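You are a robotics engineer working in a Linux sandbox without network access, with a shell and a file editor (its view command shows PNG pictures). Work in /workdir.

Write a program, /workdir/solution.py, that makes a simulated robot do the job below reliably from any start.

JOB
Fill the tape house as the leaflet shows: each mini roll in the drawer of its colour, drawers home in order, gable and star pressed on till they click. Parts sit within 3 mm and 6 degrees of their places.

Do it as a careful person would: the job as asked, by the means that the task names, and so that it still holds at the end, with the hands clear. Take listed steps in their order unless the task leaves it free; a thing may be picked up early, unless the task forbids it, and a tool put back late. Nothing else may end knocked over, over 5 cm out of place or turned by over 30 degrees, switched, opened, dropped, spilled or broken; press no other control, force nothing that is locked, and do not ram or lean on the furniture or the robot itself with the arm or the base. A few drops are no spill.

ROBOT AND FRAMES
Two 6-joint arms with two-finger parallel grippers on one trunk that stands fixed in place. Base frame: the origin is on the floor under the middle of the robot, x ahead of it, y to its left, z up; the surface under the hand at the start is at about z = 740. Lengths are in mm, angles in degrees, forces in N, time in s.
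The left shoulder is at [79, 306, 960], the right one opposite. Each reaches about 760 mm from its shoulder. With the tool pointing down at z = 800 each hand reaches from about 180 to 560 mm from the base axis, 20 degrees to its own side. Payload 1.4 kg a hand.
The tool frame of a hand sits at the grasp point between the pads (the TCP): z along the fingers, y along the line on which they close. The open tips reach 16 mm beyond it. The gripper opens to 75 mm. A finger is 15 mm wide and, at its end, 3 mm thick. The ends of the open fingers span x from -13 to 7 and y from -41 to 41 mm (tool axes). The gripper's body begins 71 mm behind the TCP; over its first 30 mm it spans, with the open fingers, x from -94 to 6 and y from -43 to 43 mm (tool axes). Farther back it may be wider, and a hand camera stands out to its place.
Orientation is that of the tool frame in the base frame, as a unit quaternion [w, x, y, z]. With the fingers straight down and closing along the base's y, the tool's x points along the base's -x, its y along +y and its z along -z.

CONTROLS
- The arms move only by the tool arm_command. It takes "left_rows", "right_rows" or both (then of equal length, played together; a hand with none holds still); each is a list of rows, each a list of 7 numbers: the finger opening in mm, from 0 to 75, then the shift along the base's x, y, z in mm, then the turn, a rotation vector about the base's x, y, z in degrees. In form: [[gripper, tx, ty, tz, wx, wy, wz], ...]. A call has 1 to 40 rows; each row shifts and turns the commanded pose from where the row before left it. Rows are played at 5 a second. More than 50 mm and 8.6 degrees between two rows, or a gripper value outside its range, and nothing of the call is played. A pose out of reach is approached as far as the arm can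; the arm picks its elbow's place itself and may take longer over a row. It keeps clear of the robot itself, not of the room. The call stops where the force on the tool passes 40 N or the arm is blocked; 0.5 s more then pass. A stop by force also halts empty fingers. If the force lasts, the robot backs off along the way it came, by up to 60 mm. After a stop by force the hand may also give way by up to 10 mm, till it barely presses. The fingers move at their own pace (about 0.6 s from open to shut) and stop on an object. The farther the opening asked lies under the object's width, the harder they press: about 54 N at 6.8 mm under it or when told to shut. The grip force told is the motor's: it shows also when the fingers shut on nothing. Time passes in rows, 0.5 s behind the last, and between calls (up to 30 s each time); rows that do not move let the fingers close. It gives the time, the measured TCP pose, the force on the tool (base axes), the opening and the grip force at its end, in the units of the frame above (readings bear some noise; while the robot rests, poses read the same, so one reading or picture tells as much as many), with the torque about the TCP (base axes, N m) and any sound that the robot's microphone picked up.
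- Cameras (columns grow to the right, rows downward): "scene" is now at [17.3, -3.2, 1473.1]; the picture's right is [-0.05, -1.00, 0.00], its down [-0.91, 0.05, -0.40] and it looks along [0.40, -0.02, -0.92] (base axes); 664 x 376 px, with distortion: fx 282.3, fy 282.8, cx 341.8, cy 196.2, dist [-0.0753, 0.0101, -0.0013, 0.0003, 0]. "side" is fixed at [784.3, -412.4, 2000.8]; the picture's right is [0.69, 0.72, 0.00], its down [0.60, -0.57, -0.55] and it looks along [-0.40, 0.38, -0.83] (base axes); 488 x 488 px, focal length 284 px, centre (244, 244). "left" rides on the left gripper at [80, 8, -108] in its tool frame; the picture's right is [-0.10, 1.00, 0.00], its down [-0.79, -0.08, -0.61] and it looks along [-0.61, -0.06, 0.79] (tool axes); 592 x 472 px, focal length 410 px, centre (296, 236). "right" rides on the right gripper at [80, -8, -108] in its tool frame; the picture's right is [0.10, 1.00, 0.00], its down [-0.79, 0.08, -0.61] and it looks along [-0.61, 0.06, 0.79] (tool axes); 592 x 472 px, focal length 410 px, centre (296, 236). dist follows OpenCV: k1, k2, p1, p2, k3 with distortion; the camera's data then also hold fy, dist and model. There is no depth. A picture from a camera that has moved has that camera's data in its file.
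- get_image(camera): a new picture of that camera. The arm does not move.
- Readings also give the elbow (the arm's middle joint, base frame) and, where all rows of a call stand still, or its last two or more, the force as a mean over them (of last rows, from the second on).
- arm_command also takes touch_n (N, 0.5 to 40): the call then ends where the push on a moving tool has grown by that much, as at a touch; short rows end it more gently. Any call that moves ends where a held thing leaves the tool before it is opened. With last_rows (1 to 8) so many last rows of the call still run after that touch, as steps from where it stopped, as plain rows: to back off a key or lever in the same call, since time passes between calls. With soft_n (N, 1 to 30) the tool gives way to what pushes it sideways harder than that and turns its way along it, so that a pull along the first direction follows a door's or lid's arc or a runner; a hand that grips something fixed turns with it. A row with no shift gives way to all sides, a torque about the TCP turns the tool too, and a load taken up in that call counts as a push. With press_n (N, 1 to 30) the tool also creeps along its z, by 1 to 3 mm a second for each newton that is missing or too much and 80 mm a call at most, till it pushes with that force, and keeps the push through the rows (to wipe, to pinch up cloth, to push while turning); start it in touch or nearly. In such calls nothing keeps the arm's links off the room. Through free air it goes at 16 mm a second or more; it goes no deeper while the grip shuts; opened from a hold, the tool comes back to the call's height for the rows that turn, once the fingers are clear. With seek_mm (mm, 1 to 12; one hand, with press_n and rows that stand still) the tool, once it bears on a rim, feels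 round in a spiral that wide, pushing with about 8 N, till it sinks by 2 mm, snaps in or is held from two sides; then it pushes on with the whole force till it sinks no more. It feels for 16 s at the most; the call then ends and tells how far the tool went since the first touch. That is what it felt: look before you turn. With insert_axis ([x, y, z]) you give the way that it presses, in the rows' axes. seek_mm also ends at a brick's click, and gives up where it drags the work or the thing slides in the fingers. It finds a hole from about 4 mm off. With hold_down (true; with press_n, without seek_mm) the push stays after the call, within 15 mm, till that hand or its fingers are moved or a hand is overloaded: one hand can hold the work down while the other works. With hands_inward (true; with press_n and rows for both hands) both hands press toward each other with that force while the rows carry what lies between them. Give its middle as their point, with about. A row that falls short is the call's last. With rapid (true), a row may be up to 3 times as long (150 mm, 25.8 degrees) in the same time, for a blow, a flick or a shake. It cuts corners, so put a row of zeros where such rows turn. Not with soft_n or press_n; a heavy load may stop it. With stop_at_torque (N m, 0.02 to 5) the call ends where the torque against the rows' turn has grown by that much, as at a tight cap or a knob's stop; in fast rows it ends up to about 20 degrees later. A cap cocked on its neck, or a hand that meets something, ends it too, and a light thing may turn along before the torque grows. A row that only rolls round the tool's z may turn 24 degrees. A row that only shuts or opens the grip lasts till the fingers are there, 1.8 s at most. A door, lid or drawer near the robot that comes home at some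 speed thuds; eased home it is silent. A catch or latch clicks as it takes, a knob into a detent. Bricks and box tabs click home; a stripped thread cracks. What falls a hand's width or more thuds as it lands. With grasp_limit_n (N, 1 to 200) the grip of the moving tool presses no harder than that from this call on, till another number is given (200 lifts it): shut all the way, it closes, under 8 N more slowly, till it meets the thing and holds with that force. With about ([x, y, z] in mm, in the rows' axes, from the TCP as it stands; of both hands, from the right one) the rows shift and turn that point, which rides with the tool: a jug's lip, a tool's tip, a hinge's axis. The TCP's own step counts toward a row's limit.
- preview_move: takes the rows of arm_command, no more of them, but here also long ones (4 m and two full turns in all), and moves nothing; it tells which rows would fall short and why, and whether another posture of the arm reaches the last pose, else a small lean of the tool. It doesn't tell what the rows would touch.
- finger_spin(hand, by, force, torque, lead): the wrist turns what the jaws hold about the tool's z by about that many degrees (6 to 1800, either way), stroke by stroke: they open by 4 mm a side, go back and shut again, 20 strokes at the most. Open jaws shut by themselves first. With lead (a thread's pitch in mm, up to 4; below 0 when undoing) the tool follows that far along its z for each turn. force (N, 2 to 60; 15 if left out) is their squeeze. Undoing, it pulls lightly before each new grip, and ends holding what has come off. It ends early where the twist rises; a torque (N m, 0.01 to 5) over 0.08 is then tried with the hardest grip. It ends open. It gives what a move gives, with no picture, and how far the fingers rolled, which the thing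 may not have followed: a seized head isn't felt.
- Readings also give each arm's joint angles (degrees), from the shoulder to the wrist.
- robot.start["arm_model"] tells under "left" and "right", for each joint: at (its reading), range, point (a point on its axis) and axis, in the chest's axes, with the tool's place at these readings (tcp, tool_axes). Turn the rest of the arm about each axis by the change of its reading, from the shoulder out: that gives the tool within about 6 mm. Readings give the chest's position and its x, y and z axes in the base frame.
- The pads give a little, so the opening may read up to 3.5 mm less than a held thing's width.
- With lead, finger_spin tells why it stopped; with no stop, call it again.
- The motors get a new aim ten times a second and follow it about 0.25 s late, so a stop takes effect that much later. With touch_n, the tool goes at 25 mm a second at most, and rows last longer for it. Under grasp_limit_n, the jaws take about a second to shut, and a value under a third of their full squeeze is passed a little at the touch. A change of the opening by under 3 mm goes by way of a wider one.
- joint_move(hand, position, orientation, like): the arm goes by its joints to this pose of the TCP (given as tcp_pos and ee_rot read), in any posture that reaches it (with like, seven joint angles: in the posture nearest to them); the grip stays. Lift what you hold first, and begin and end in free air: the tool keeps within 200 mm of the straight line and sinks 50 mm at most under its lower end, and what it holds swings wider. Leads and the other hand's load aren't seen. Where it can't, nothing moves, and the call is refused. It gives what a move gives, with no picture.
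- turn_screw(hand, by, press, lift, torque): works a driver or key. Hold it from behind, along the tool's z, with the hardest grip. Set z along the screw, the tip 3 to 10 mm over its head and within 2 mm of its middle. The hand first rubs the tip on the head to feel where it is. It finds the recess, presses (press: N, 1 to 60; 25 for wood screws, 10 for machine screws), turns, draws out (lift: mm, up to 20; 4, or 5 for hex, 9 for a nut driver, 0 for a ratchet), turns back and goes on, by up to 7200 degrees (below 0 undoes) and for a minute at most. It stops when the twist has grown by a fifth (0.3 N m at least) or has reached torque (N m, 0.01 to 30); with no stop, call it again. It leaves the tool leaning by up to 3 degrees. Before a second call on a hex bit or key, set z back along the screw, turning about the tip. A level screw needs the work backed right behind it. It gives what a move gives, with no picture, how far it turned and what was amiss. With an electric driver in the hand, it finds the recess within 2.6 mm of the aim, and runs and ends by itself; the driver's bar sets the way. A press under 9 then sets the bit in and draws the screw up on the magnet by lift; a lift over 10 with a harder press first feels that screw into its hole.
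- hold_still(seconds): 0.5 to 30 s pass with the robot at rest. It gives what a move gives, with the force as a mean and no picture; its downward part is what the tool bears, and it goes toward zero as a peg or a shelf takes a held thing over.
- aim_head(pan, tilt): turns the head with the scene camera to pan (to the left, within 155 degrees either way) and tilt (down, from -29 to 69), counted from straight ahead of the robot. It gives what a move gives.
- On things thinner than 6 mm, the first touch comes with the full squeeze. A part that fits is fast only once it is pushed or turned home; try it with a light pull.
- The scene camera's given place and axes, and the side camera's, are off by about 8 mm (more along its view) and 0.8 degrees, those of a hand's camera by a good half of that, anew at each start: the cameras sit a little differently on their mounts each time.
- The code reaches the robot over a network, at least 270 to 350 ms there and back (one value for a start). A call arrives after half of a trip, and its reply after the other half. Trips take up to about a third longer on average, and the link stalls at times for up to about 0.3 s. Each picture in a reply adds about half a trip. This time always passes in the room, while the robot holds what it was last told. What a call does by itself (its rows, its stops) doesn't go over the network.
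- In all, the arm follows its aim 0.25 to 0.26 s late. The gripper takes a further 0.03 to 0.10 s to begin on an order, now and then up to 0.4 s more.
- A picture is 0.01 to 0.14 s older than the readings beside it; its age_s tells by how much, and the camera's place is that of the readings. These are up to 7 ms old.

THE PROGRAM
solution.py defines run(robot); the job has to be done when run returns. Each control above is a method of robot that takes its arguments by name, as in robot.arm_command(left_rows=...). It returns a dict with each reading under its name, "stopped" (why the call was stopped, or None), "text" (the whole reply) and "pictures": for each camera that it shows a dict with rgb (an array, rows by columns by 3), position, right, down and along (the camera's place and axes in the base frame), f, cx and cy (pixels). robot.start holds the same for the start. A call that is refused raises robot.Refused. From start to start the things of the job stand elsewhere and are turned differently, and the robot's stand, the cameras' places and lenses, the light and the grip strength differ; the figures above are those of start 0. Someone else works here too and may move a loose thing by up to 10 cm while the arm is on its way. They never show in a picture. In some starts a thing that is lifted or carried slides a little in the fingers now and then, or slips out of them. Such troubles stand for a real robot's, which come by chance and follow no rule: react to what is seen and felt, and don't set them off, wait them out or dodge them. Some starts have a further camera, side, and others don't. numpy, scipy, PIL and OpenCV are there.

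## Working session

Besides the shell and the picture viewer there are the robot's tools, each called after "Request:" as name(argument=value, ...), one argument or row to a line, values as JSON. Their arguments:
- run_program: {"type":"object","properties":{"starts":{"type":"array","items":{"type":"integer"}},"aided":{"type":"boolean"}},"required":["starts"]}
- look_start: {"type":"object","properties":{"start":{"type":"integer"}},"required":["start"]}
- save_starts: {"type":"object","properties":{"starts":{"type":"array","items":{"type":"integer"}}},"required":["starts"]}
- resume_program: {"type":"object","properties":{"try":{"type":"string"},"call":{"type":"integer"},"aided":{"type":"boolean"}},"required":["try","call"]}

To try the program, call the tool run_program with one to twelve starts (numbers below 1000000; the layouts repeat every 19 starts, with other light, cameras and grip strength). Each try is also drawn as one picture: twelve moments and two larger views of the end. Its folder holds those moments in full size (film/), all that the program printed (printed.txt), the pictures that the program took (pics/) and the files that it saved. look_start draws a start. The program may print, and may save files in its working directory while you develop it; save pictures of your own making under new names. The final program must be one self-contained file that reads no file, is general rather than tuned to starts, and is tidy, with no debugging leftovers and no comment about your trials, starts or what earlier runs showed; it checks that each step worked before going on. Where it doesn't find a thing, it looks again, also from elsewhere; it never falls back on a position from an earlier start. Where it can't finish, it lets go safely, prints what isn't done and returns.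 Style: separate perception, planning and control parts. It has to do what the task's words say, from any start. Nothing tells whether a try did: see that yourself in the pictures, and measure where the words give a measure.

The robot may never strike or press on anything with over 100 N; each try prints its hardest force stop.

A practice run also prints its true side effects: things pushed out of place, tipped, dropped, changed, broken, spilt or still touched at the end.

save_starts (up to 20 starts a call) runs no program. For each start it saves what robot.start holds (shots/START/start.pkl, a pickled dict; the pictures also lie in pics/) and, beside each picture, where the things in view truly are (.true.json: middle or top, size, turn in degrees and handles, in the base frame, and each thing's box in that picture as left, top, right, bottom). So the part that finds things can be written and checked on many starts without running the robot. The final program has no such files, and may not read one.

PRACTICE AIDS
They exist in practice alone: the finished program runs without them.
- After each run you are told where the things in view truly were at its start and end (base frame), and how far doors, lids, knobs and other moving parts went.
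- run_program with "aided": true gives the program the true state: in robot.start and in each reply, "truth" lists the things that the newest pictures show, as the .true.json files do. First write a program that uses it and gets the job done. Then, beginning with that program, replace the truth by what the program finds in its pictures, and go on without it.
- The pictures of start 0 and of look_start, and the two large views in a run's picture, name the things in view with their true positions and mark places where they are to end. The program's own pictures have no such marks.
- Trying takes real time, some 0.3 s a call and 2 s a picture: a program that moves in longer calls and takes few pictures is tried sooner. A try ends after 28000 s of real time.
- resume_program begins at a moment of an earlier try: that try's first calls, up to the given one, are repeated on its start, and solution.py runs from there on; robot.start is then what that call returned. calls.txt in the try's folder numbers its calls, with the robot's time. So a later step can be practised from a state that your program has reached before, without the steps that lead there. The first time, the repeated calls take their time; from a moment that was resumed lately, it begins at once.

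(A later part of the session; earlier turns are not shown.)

View /workdir/v/a.png

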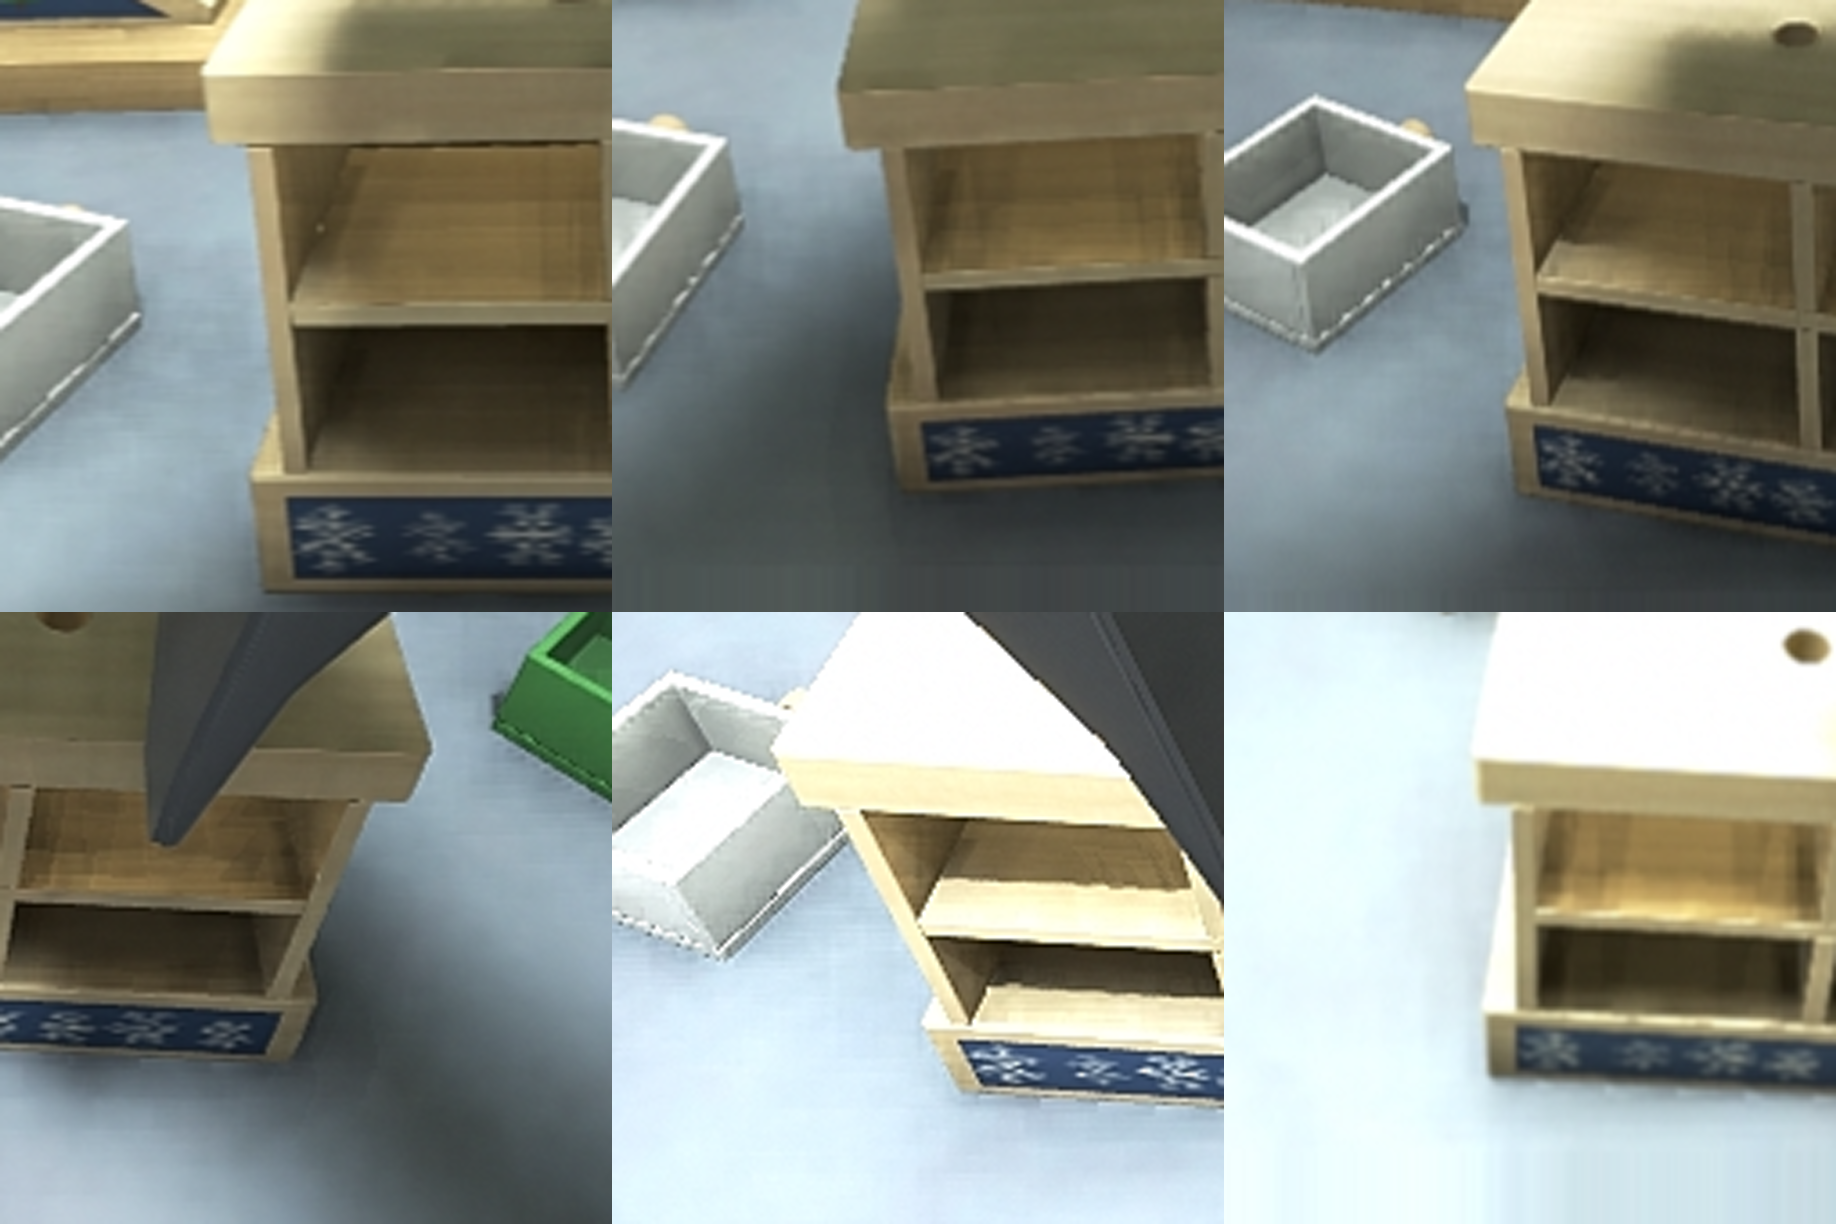

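```bash
cd /workdir; sed -i 's/- level) < 0.1)/- level) < 0.5)/' dev/src/40_vision.py; sed -i "s/'plywood house':-39.7/'plywood house':-40.3/" dev/lib.py; time python3 dev/c6.py; cat > dev/c7.py <<'EOF'
import pickle,numpy as np,cv2
np.set_printoptions(precision=2,suppress=True,linewidth=200)
out,kn,cs=pickle.load(open('dev/c6.pkl','rb'))
BGR=[(0,0,220),(150,150,150),(0,160,0),(0,220,220),(220,80,0),(0,130,255),(160,0,130),(200,150,255)]
im=np.full((520,1400,3),255,np.uint8)
for st,n,k,c,wb,l in out:
    c=c-wb;cv2.circle(im,(int(150+(c[0]-c[1])*170+470*(n=='roll')),int(340-(c[1]-c[2])*150)),2,BGR[k],-1)
for k,row in kn:
    for j,(nv,e,a,b) in enumerate(row):
        if a==a: cv2.circle(im,(int(1100+a*200),int(340-b*180)),2,(0,0,255) if j==0 else (200,100,0),-1)
cv2.imwrite('v/a.png',im)
for n in('drawer','roll'):
    print(n,*[(np.median([(c-wb)[:2]-(c-wb)[1:] for _,m,j,c,wb,l in out if m==n and j==k] or [[0,0]],0)) for k in range(8)])
R=np.array([r for k,r in kn]);m=R[...,0]>5
print('knob edge true',np.percentile((R[:,0,1]/np.maximum(1,R[:,0,0]))[m[:,0]],[2,10,50,90]),'false',np.percentile((R[:,1:,1]/np.maximum(1,R[:,1:,0]))[m[:,1:]],[50,90,98]),m[:,0].mean())
print('wood',np.nanpercentile(R[:,0,2:],[5,50,95],axis=0))
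for n in('roll','drawer','house'): print(n,'true',np.percentile([s for m,s,t in cs if m==n and t],[2,10,25,50]),'false',np.percentile([s for m,s,t in cs if m==n and not t],[50,75,90,98]))
print(*[np.median([wb for s,_,_,_,wb,_ in out if s==st],0) for st in sorted({o[0] for o in out})])
EOF
python3 dev/c7.py
```

```text
drawer [0.94 0.1 ] [0.06 0.1 ] [-0.42  0.58] [0.27 1.08] [-0.25 -0.49] [0.63 0.74] [ 0.35 -0.53] [ 0.59 -0.13]
roll [0.81 0.12] [0.06 0.05] [-0.39  0.56] [0.09 0.73] [-0.26 -0.38] [0.36 0.69] [ 0.32 -0.43] [0. 0.]
knob edge true [0.33 0.39 0.53 0.72] false [0.1  0.21 0.32] 0.742296918767507
wood [[0.08 0.14]
 [0.18 0.35]
 [0.24 0.4 ]]
roll true [0.29 0.62 0.81 0.84] false [0.3  0.34 0.41 0.78]
drawer true [0.3  0.37 0.47 0.7 ] false [0.33 0.37 0.43 0.53]
house true [0.16 0.21 0.24 0.3 ] false [0.21 0.25 0.28 0.34]
[-0.02  0.02  0.  ] [ 0.    0.02 -0.03] [-0.08  0.02  0.06] [-0.03  0.02  0.01] [-0.07  0.02  0.05] [-0.06  0.01  0.05] [-0.08  0.03  0.05] [ 0.    0.02 -0.02]
real	0m57.485s
user	0m28.928s
sys	0m25.574s
```

```bash
cd /workdir; ls -la . dev dev/src runs
```

```text
.:
total 60
drwxr-xr-x  8 agent agent  4096 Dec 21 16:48 .
drwxr-xr-x 22 root  root   4096 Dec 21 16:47 ..
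drwxr-xr-x  4 agent agent  4096 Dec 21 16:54 dev
drwxr-xr-x  2 agent agent  4096 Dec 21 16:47 pics
drwxr-xr-x 15 agent agent  4096 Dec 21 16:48 runs
drwxr-xr-x 21 agent agent  4096 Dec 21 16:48 shots
-rw-r--r--  1 agent agent 22979 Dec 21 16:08 solution.py
drwxr-xr-x  3 agent agent  4096 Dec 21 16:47 start0
drwxr-xr-x  2 agent agent  4096 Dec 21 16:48 v

dev:
total 1256
drwxr-xr-x 4 agent agent   4096 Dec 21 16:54 .
drwxr-xr-x 8 agent agent   4096 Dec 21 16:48 ..
-rw-r--r-- 1 agent agent   1348 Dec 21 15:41 a1.py
-rw-r--r-- 1 agent agent   3026 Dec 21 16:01 a10.py
-rw-r--r-- 1 agent agent   1398 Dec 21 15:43 a2.py
-rw-r--r-- 1 agent agent   2374 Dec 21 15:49 a3.py
-rw-r--r-- 1 agent agent   3926 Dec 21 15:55 a4.py
-rw-r--r-- 1 agent agent   2323 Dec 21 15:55 a5.py
-rw-r--r-- 1 agent agent   1048 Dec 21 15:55 a6.py
-rw-r--r-- 1 agent agent    554 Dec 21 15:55 a7.py
-rw-r--r-- 1 agent agent    805 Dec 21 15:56 a8.py
-rw-r--r-- 1 agent agent   1110 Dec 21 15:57 a9.py
-rw-r--r-- 1 agent agent    514 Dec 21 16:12 b1.py
-rw-r--r-- 1 agent agent   1615 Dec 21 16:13 b2.py
-rw-r--r-- 1 agent agent  31130 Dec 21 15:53 ba1.pkl
-rw-r--r-- 1 agent agent  32536 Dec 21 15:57 ba2.pkl
-rw-r--r-- 1 agent agent  18393 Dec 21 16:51 ba3_-1.5.pkl
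-rw-r--r-- 1 agent agent  18393 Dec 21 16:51 ba3_-1.pkl
-rw-r--r-- 1 agent agent  18393 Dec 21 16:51 ba3_-2.5.pkl
-rw-r--r-- 1 agent agent   2792 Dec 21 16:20 c1.py
-rw-r--r-- 1 agent agent 544510 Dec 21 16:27 c2.pkl
-rw-r--r-- 1 agent agent   1862 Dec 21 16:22 c2.py
-rw-r--r-- 1 agent agent   1113 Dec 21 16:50 c3.py
-rw-r--r-- 1 agent agent    858 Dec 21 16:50 c4.py
-rw-r--r-- 1 agent agent   1403 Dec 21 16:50 c5.py
-rw-r--r-- 1 agent agent 227792 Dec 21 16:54 c6.pkl
-rw-r--r-- 1 agent agent   2546 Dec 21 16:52 c6.py
-rw-r--r-- 1 agent agent   1325 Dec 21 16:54 c7.py
-rw-r--r-- 1 agent agent 228504 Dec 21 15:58 cams.pkl
-rw-r--r-- 1 agent agent   1019 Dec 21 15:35 e1.py
-rw-r--r-- 1 agent agent    679 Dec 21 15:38 e2.py
-rw-r--r-- 1 agent agent   1053 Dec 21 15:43 e3.py
-rw-r--r-- 1 agent agent   2066 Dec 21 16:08 e4.py
-rw-r--r-- 1 agent agent    547 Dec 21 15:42 grid.py
-rw-r--r-- 1 agent agent   1037 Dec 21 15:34 kin0.py
-rw-r--r-- 1 agent agent   1419 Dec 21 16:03 lay.py
-rw-r--r-- 1 agent agent   2000 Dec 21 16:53 lib.py
-rw-r--r-- 1 agent agent   2096 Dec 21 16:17 lib0.py
-rw-r--r-- 1 agent agent    206 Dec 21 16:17 mkx.sh
-rw-r--r-- 1 agent agent    681 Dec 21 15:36 mont.py
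drwxr-xr-x 2 agent agent   4096 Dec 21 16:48 old
-rw-r--r-- 1 agent agent   2728 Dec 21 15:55 shp0.py
drwxr-xr-x 2 agent agent   4096 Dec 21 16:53 src
-rw-r--r-- 1 agent agent   2515 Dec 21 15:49 trk0.py
-rw-r--r-- 1 agent agent   5295 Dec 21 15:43 x_base.py

dev/src:
total 56
drwxr-xr-x 2 agent agent  4096 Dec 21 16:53 .
drwxr-xr-x 4 agent agent  4096 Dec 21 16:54 ..
-rw-r--r-- 1 agent agent   330 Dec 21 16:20 00_head.py
-rw-r--r-- 1 agent agent  8929 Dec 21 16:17 10_geometry.py
-rw-r--r-- 1 agent agent  5210 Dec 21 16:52 20_shapes.py
-rw-r--r-- 1 agent agent  7958 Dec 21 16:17 30_kinematics.py
-rw-r--r-- 1 agent agent 13173 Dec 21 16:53 40_vision.py

runs:
total 60
drwxr-xr-x 15 agent agent 4096 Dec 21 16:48 .
drwxr-xr-x  8 agent agent 4096 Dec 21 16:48 ..
drwxr-xr-x  3 agent agent 4096 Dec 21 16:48 002_start2
drwxr-xr-x  2 agent agent 4096 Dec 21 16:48 003_start2
drwxr-xr-x  2 agent agent 4096 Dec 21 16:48 004_start0
drwxr-xr-x  2 agent agent 4096 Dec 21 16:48 004_start1
drwxr-xr-x  2 agent agent 4096 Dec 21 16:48 004_start3
drwxr-xr-x  2 agent agent 4096 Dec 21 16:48 004_start4
drwxr-xr-x  2 agent agent 4096 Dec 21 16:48 004_start6
drwxr-xr-x  2 agent agent 4096 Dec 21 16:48 004_start7
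drwxr-xr-x  2 agent agent 4096 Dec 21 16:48 005_start10
drwxr-xr-x  2 agent agent 4096 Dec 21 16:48 005_start2
drwxr-xr-x  2 agent agent 4096 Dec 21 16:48 005_start3
drwxr-xr-x  2 agent agent 4096 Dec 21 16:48 006_start10
drwxr-xr-x  2 agent agent 4096 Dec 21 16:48 006_start13
```

```bash
cd /workdir/dev; cat src/00_head.py src/10_geometry.py src/20_shapes.py
```

```text
"""Fill the tape house: rolls into drawers, drawers home in order, then the gable and the star."""

import functools
import itertools
import math

import cv2
import numpy as np
from scipy.optimize import linear_sum_assignment
from scipy.spatial import ConvexHull
from scipy.spatial.transform import Rotation

cv2.setNumThreads(1)
# =============================================================================
# Geometry. Poses are 4 x 4 matrices (or stacks of them), in mm and degrees.
# =============================================================================

def pose(position=(0, 0, 0), rotation=None):
    matrix = np.eye(4)
    matrix[:3, 3] = position
    if rotation is not None:
        matrix[:3, :3] = rotation
    return matrix


def identities(shape):
    matrix = np.zeros((*shape, 4, 4))
    matrix[...] = np.eye(4)
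    return matrix


def shift(x=0.0, y=0.0, z=0.0):
    matrix = identities(np.broadcast(x, y, z).shape)
    matrix[..., 0, 3], matrix[..., 1, 3], matrix[..., 2, 3] = x, y, z
    return matrix


def turn(axis, angle):
    """A turn about the axis "x", "y" or "z"."""
    i, j = {"x": (1, 2), "y": (2, 0), "z": (0, 1)}[axis]
    angle = np.radians(angle)
    matrix = identities(angle.shape)
    matrix[..., i, i] = matrix[..., j, j] = np.cos(angle)
    matrix[..., j, i] = np.sin(angle)
    matrix[..., i, j] = -matrix[..., j, i]
    return matrix


def upright(x, y, z, yaw):
    return shift(x, y, z) @ turn("z", yaw)


def yaw_of(matrix):
    return np.degrees(np.arctan2(matrix[..., 1, 0] - matrix[..., 0, 1], matrix[..., 0, 0] + matrix[..., 1, 1]))


def lean_of(matrix):
    return np.degrees(np.arccos(matrix[..., 2, 2].clip(-1, 1)))


def levelled(matrix):
    return upright(*matrix[:3, 3], yaw_of(matrix))


def wrap(angle, period=360.0):
    return (angle + period / 2) % period - period / 2


def inverse(matrix):
    result = identities(matrix.shape[:-2])
    result[..., :3, :3] = matrix[..., :3, :3].swapaxes(-1, -2)
    result[..., :3, 3:] = -result[..., :3, :3] @ matrix[..., :3, 3:]
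    return result


def carry(matrix, points):
    """Points moved by a pose, or by each pose of a stack."""
    moved = np.asarray(points, float) @ matrix[..., :3, :3].swapaxes(-1, -2)
    return moved + (matrix[:3, 3] if matrix.ndim == 2 else matrix[..., None, :3, 3])


def from_step(step):
    """The pose of a shift (three numbers) and a rotation vector (three more)."""
    return pose(step[:3], cv2.Rodrigues(np.radians(np.asarray(step[3:], float)))[0])


def turn_vector(rotation):
    return Rotation.from_matrix(rotation).as_rotvec(degrees=True)


def to_step(matrix):
    return np.r_[matrix[:3, 3], turn_vector(matrix[:3, :3])]


def step_map(matrix):
    """Restates small steps made in the frame of a pose as steps in the frame around it."""
    rotation = matrix[:3, :3]
    result = np.zeros((6, 6))
    result[:3, :3] = result[3:, 3:] = rotation
    result[:3, 3:] = np.radians(np.cross(matrix[:3, 3], rotation.T).T)
    return result


def between(start, end, count):
    """Poses on the straight way from start to end, both included."""
    shares = np.linspace(0, 1, count + 1)[:, None]
    poses = identities([count + 1])
    swing = turn_vector(end[:3, :3] @ start[:3, :3].T)
    poses[:, :3, :3] = Rotation.from_rotvec(shares * swing, degrees=True).as_matrix() @ start[:3, :3]
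    poses[:, :3, 3] = start[:3, 3] + shares * (end[:3, 3] - start[:3, 3])
    return poses


def gap(a, b):
    """Level distance between the origins of poses."""
    return np.linalg.norm(a[..., :2, 3] - b[..., :2, 3], axis=-1)


def grid(*axes):
    """One flat array for each axis; together they run through all combinations."""
    return [values.ravel() for values in np.meshgrid(*axes, indexing="ij")]


def box(x, y, z):
    return np.array(grid(x, y, z), float).T


def prism(outline, axis, ends):
    """The corners of a convex outline drawn out along an axis (0, 1 or 2)."""
    return np.vstack([np.insert(np.array(outline, float), axis, end, axis=1) for end in ends])


def circle(radius, count, centre=(0, 0)):
    angles = np.arange(count) * 2 * np.pi / count
    return np.c_[np.cos(angles), np.sin(angles)] * radius + centre


def stroke(start, end, spacing):
    """Evenly spaced points on a straight line, with its direction."""
    start, span = np.array(start, float), np.subtract(end, start)
    length = np.linalg.norm(span)
    count = max(1, round(length / spacing))
    return start + np.outer((np.arange(count) + 0.5) / count, span), np.tile(span / length, (count, 1))


def outline_strokes(outline, axis, level, spacing):
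    corners = prism(outline, axis, [level])
    return [stroke(a, b, spacing) for a, b in zip(corners, np.roll(corners, 1, axis=0))]


def ring_stroke(radius, centre, axis, level, count):
    return (prism(circle(radius, count, centre), axis, [level]),
            prism(circle(1, count)[:, ::-1] * (-1, 1), axis, [0]))


def oblong(first, second):
    """The outline of a rectangle, given its extent along two axes."""
    return [(first[0], second[0]), (first[1], second[0]), (first[1], second[1]), (first[0], second[1])]


class Solids:
    """A union of convex solids, each given by its corners."""

    def __init__(self, corners):
        self.corners = corners
        self.hulls = [ConvexHull(c) for c in corners]
        self.faces = [h.equations[np.unique(h.equations.round(3) + 0.0, axis=0, return_index=True)[1]]
                      for h in self.hulls]
        most = max(len(f) for f in self.faces)
        self.planes = np.array([np.vstack([f] + [f[:1]] * (most - len(f))) for f in self.faces])
        every = np.vstack(corners)
        self.bounds = np.array([every.min(axis=0), every.max(axis=0)])
        self.centre = self.bounds.mean(axis=0)
        self.radius = np.linalg.norm(every - self.centre, axis=1).max()

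    def heights(self, points):
        flat = self.planes.reshape(-1, 4)
        return (flat[:, :3] @ points.T + flat[:, 3:]).reshape(*self.planes.shape[:2], len(points))

    def distance(self, points):
        """A lower bound of each point's distance; below zero inside."""
        return self.heights(points).max(axis=1).min(axis=0)

    def hides(self, points, eye, skin=0.15):
        """Whether the line of sight from each point to the eye passes through a solid."""
        start = self.heights(points) + skin
        slope = self.heights(eye[None]) + skin - start
        slope[np.abs(slope) < 1e-9] = 1e-9
        crossing = -start / slope
        enter = np.where(slope < 0, crossing, 0.0).max(axis=1).clip(0.0)
        leave = np.where(slope > 0, crossing, 1.0).min(axis=1).clip(None, 1.0)
        return (enter < leave).any(axis=0)

    def creases(self, spacing):
        """Points on the true edges of the union, with the edges' directions."""
        points, directions = [], []
        around = circle(0.25, 24) @ turn("z", 4.0)[:2, :2]
        for corners, faces in zip(self.corners, self.faces):
            on = np.abs(corners @ faces[:, :3].T + faces[:, 3]) < 0.01
            for i, j in itertools.combinations(range(len(corners)), 2):
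                shared = faces[on[i] & on[j], :3]
                if len(shared) != 2 or shared[0] @ shared[1] > 0.9:
                    continue
                spots, along = stroke(corners[i], corners[j], spacing)
                ring = around @ np.array([shared[0], np.cross(along[0], shared[0])])
                filled = self.distance((spots[:, None] + ring).reshape(-1, 3)) < 0
                filled = filled.reshape(len(spots), -1).mean(axis=1)
                keep = (np.abs(filled - 0.5) > 0.06) & (filled < 0.94)
                points.append(spots[keep])
                directions.append(along[keep])
        points, directions = np.vstack(points), np.vstack(directions)
        single = np.unique(points.round(1), axis=0, return_index=True)[1]
        return points[single], directions[single]

    def surface(self, spacing):
        """All corners, and points spread over the faces about that far apart."""
        points = []
        for corners, hull in zip(self.corners, self.hulls):
            for a, b, c in corners[hull.simplices]:
                steps = int(2 * np.linalg.norm([a - b, b - c, c - a], axis=1).max() / spacing) + 2
                u, v = grid(np.linspace(0, 1, steps), np.linspace(0, 1, steps))
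                inside = u + v < 1.001
                points.append(a + np.outer(u[inside], b - a) + np.outer(v[inside], c - a))
        points = np.vstack(points)
        points = points[self.distance(points) > -0.1]
        single = np.unique((points / spacing).round(), axis=0, return_index=True)[1]
        return np.vstack([points[single], *self.corners])


class Shape:
    """A rigid thing: solids that hide, lines that show, its bulk, and spots that bear its colour."""

    def __init__(self, solids, spacing=None, rounded=(), lines=(), bulk=None, paint=None):
        self.solids = Solids([*solids, *rounded])
        lines = [*lines, *([Solids(solids).creases(spacing)] if spacing else [])]
        self.points, self.directions = (np.vstack(part) for part in zip(*lines))
        self.bulk = Solids(bulk) if bulk else self.solids
        self.skin = self.bulk.surface(max(7.0, self.bulk.radius / 9))
        self.paint = paint
# =============================================================================
# The kit and the hand. A part's x runs from its front to its back; z = 0 is its foot.
# =============================================================================

TABLE = 740.0
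TABLE_AREA = np.array([(200.0, -700.0), (860.0, 680.0)])
MAX_OPENING = 75.0

# The leaflet's order: the upper row from left to right, then the lower row.
COLOURS = ("red", "white", "green", "yellow", "blue", "orange", "purple", "pink")
CUBBIES = {colour: shift(24.0, 53.5 * (1.5 - k % 4), 54.0 if k < 4 else 22.0) for k, colour in enumerate(COLOURS)}
ROLL_SEAT = shift(z=4.5)
GABLE_SEAT = shift(24.5, 0.0, 94.0)
STAR_SEAT = shift(z=70.0)
GABLE_IN_HOLDER = shift(z=16.0)
STAR_IN_BLOCK = shift(z=18.0)


def roll_shape():
    rings = ((17.5, 15.0, 32), (17.5, 0.7, 32), (13.2, 15.0, 16), (10.85, 15.0, 24))
    return Shape([], rounded=[prism(circle(17.5, 16), 2, (0, 15))],
                 lines=[ring_stroke(radius, (0, 0), 2, level, count) for radius, level, count in rings],
                 paint=np.vstack([prism(circle(15.4, 20), 2, [15.0]), prism(circle(17.5, 16), 2, (2.5, 12.5))]))


def drawer_shape():
    outer, inner, height = (-24, 24), (-21, 21), (0, 26)
    walls = [box((-24, -21), outer, height), box((21, 24), outer, height), box(inner, (-24, -21), height),
             box(inner, (21, 24), height), box(inner, inner, (0, 4.5))]
    knob = [prism(circle(5.4, 12, (0, 13)), 0, (-35.8, -29.3)), prism(circle(3.5, 6, (0, 13)), 0, (-29.3, -24))]
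    across = (-15, -8, 8, 15)
    return Shape(walls, 4.3, knob, [ring_stroke(5.5, (0, 13), 0, x, 12) for x in (-35.8, -29.3)],
                 bulk=[box(outer, outer, height), box((-36, -24), (-5.5, 5.5), (7.5, 18.5))],
                 paint=np.vstack([box(across, (-24, -21, 21, 24), (17, 22)), box((-24, -21, 21, 24), across, (17, 22)),
                                  box(across, across, [4.5])]))


def house_shape():
    sides = [-109.4, *(53.8 * k + edge for k in (-1.5, -0.5, 0.5, 1.5) for edge in (-24.85, 24.85)), 109.4]
    base, top = box((-2, 83.3), (-114.4, 114.4), (0, 22.5)), box((-2.7, 53.5), (-114.4, 114.4), (82, 93.7))
    walls = [box((0, 48), sides[k:k + 2], (22.5, 82)) for k in range(0, 10, 2)]
    back, shelf = box((48, 52), (-109.4, 109.4), (22.5, 82)), box((0, 48), (sides[1], sides[-2]), (51, 55))
    holes = [ring_stroke(4.1, (25.4, y), 2, 93.7, 12) for y in (-60, 60)]
    band = outline_strokes(oblong((-108.8, 108.8), (2.5, 19)), 0, -2.0, 6.3)
    return Shape([base, top, back, shelf, *walls], 6.3, lines=holes + band,
                 bulk=[base, top, box((0, 52), (-109, 109), (22, 82))])


def gable_shape():
    board = prism([(-112.5, 0), (112.5, 0), (112.5, 6), (11, 70), (-11, 70), (-112.5, 6)], 0, (-8, 8))
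    marks = [*outline_strokes([(-99, 3.7), (99, 3.7), (0, 66.7)], 0, -8.0, 6.3),
             *outline_strokes(oblong((-2.65, 2.65), (-5.25, 5.25)), 2, 70.0, 2.1),
             ring_stroke(16.0, (0, 29.6), 0, -8.0, 20)]
    return Shape([board], 6.3, lines=marks)


def star_shape():
    angles = np.radians(36 * np.arange(10))
    outline = np.c_[np.sin(angles), np.cos(angles)] * np.tile([[24.0], [11.4]], (5, 1)) + (0, 33)
    rays = [prism([outline[k - 1], outline[k], outline[k + 1], (0, 33)], 0, (-6, 6)) for k in range(0, 10, 2)]
    return Shape([*rays, box((-6, 6), (-6.5, 6.5), (0, 33))], 2.7, paint=box((-6, 6), (-6, 0, 6), (28, 33, 38)))


def leaflet_shape():
    sheet = [(0, -206, 0), (0, 206, 0), (128, 206, 262), (128, -206, 262)]
    return Shape([np.array([*sheet, (140, -206, 0), (140, 206, 0)], float)],
                 lines=[stroke(sheet[k - 1], sheet[k], 7.0) for k in (0, 1, 2)])


def finger_shape(side):
    """One finger, with its pad in the plane y = 0."""
    profile = ((16, -4.5, 1.5), (3, -17, 3.85), (-11, -27, 6.35), (-50, -55, 22.5), (-62, -64, 23))
    sections = [box((back, 7), (0, side * thickness), [z]) for z, back, thickness in profile]
    outer = [(7, side * thickness, z) for z, _, thickness in profile]
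    lines = [stroke(outer[0], outer[2], 1.5), stroke(outer[2], outer[3], 2.0),
             stroke((7, 0.4 * side, 16), (7, 1.1 * side, 16), 0.15)]
    return Shape([np.vstack(sections[:3]), np.vstack(sections[2:])], lines=lines)


def seated(stand, part, seat):
    """A stand and the part that sits in it, as one shape."""
    lines = [(stand.points, stand.directions), (carry(seat, part.points), part.directions)]
    return Shape([*stand.solids.corners, *(carry(seat, c) for c in part.solids.corners)], lines=lines)


ROLL, DRAWER, HOUSE, GABLE, STAR = roll_shape(), drawer_shape(), house_shape(), gable_shape(), star_shape()
HOLDER = Shape([box((-30, 30), (-125, 125), (0, 16))], 6.3)
BLOCK = Shape([box((-25, 25), (-30, 30), (0, 18))], 3.1)
FULL_HOLDER, FULL_BLOCK = seated(HOLDER, GABLE, GABLE_IN_HOLDER), seated(BLOCK, STAR, STAR_IN_BLOCK)
LEAFLET = leaflet_shape()
FINGERS = {side: finger_shape(side) for side in (1, -1)}
PALM = Shape([box((-70, 8), (-58, 58), (-100, -58))], 20.0)


def hand_parts(tool, opening):
    """The shapes of a gripper, each with its pose."""
    return [(PALM, tool), *((FINGERS[side], tool @ shift(y=side * opening / 2)) for side in FINGERS)]
```

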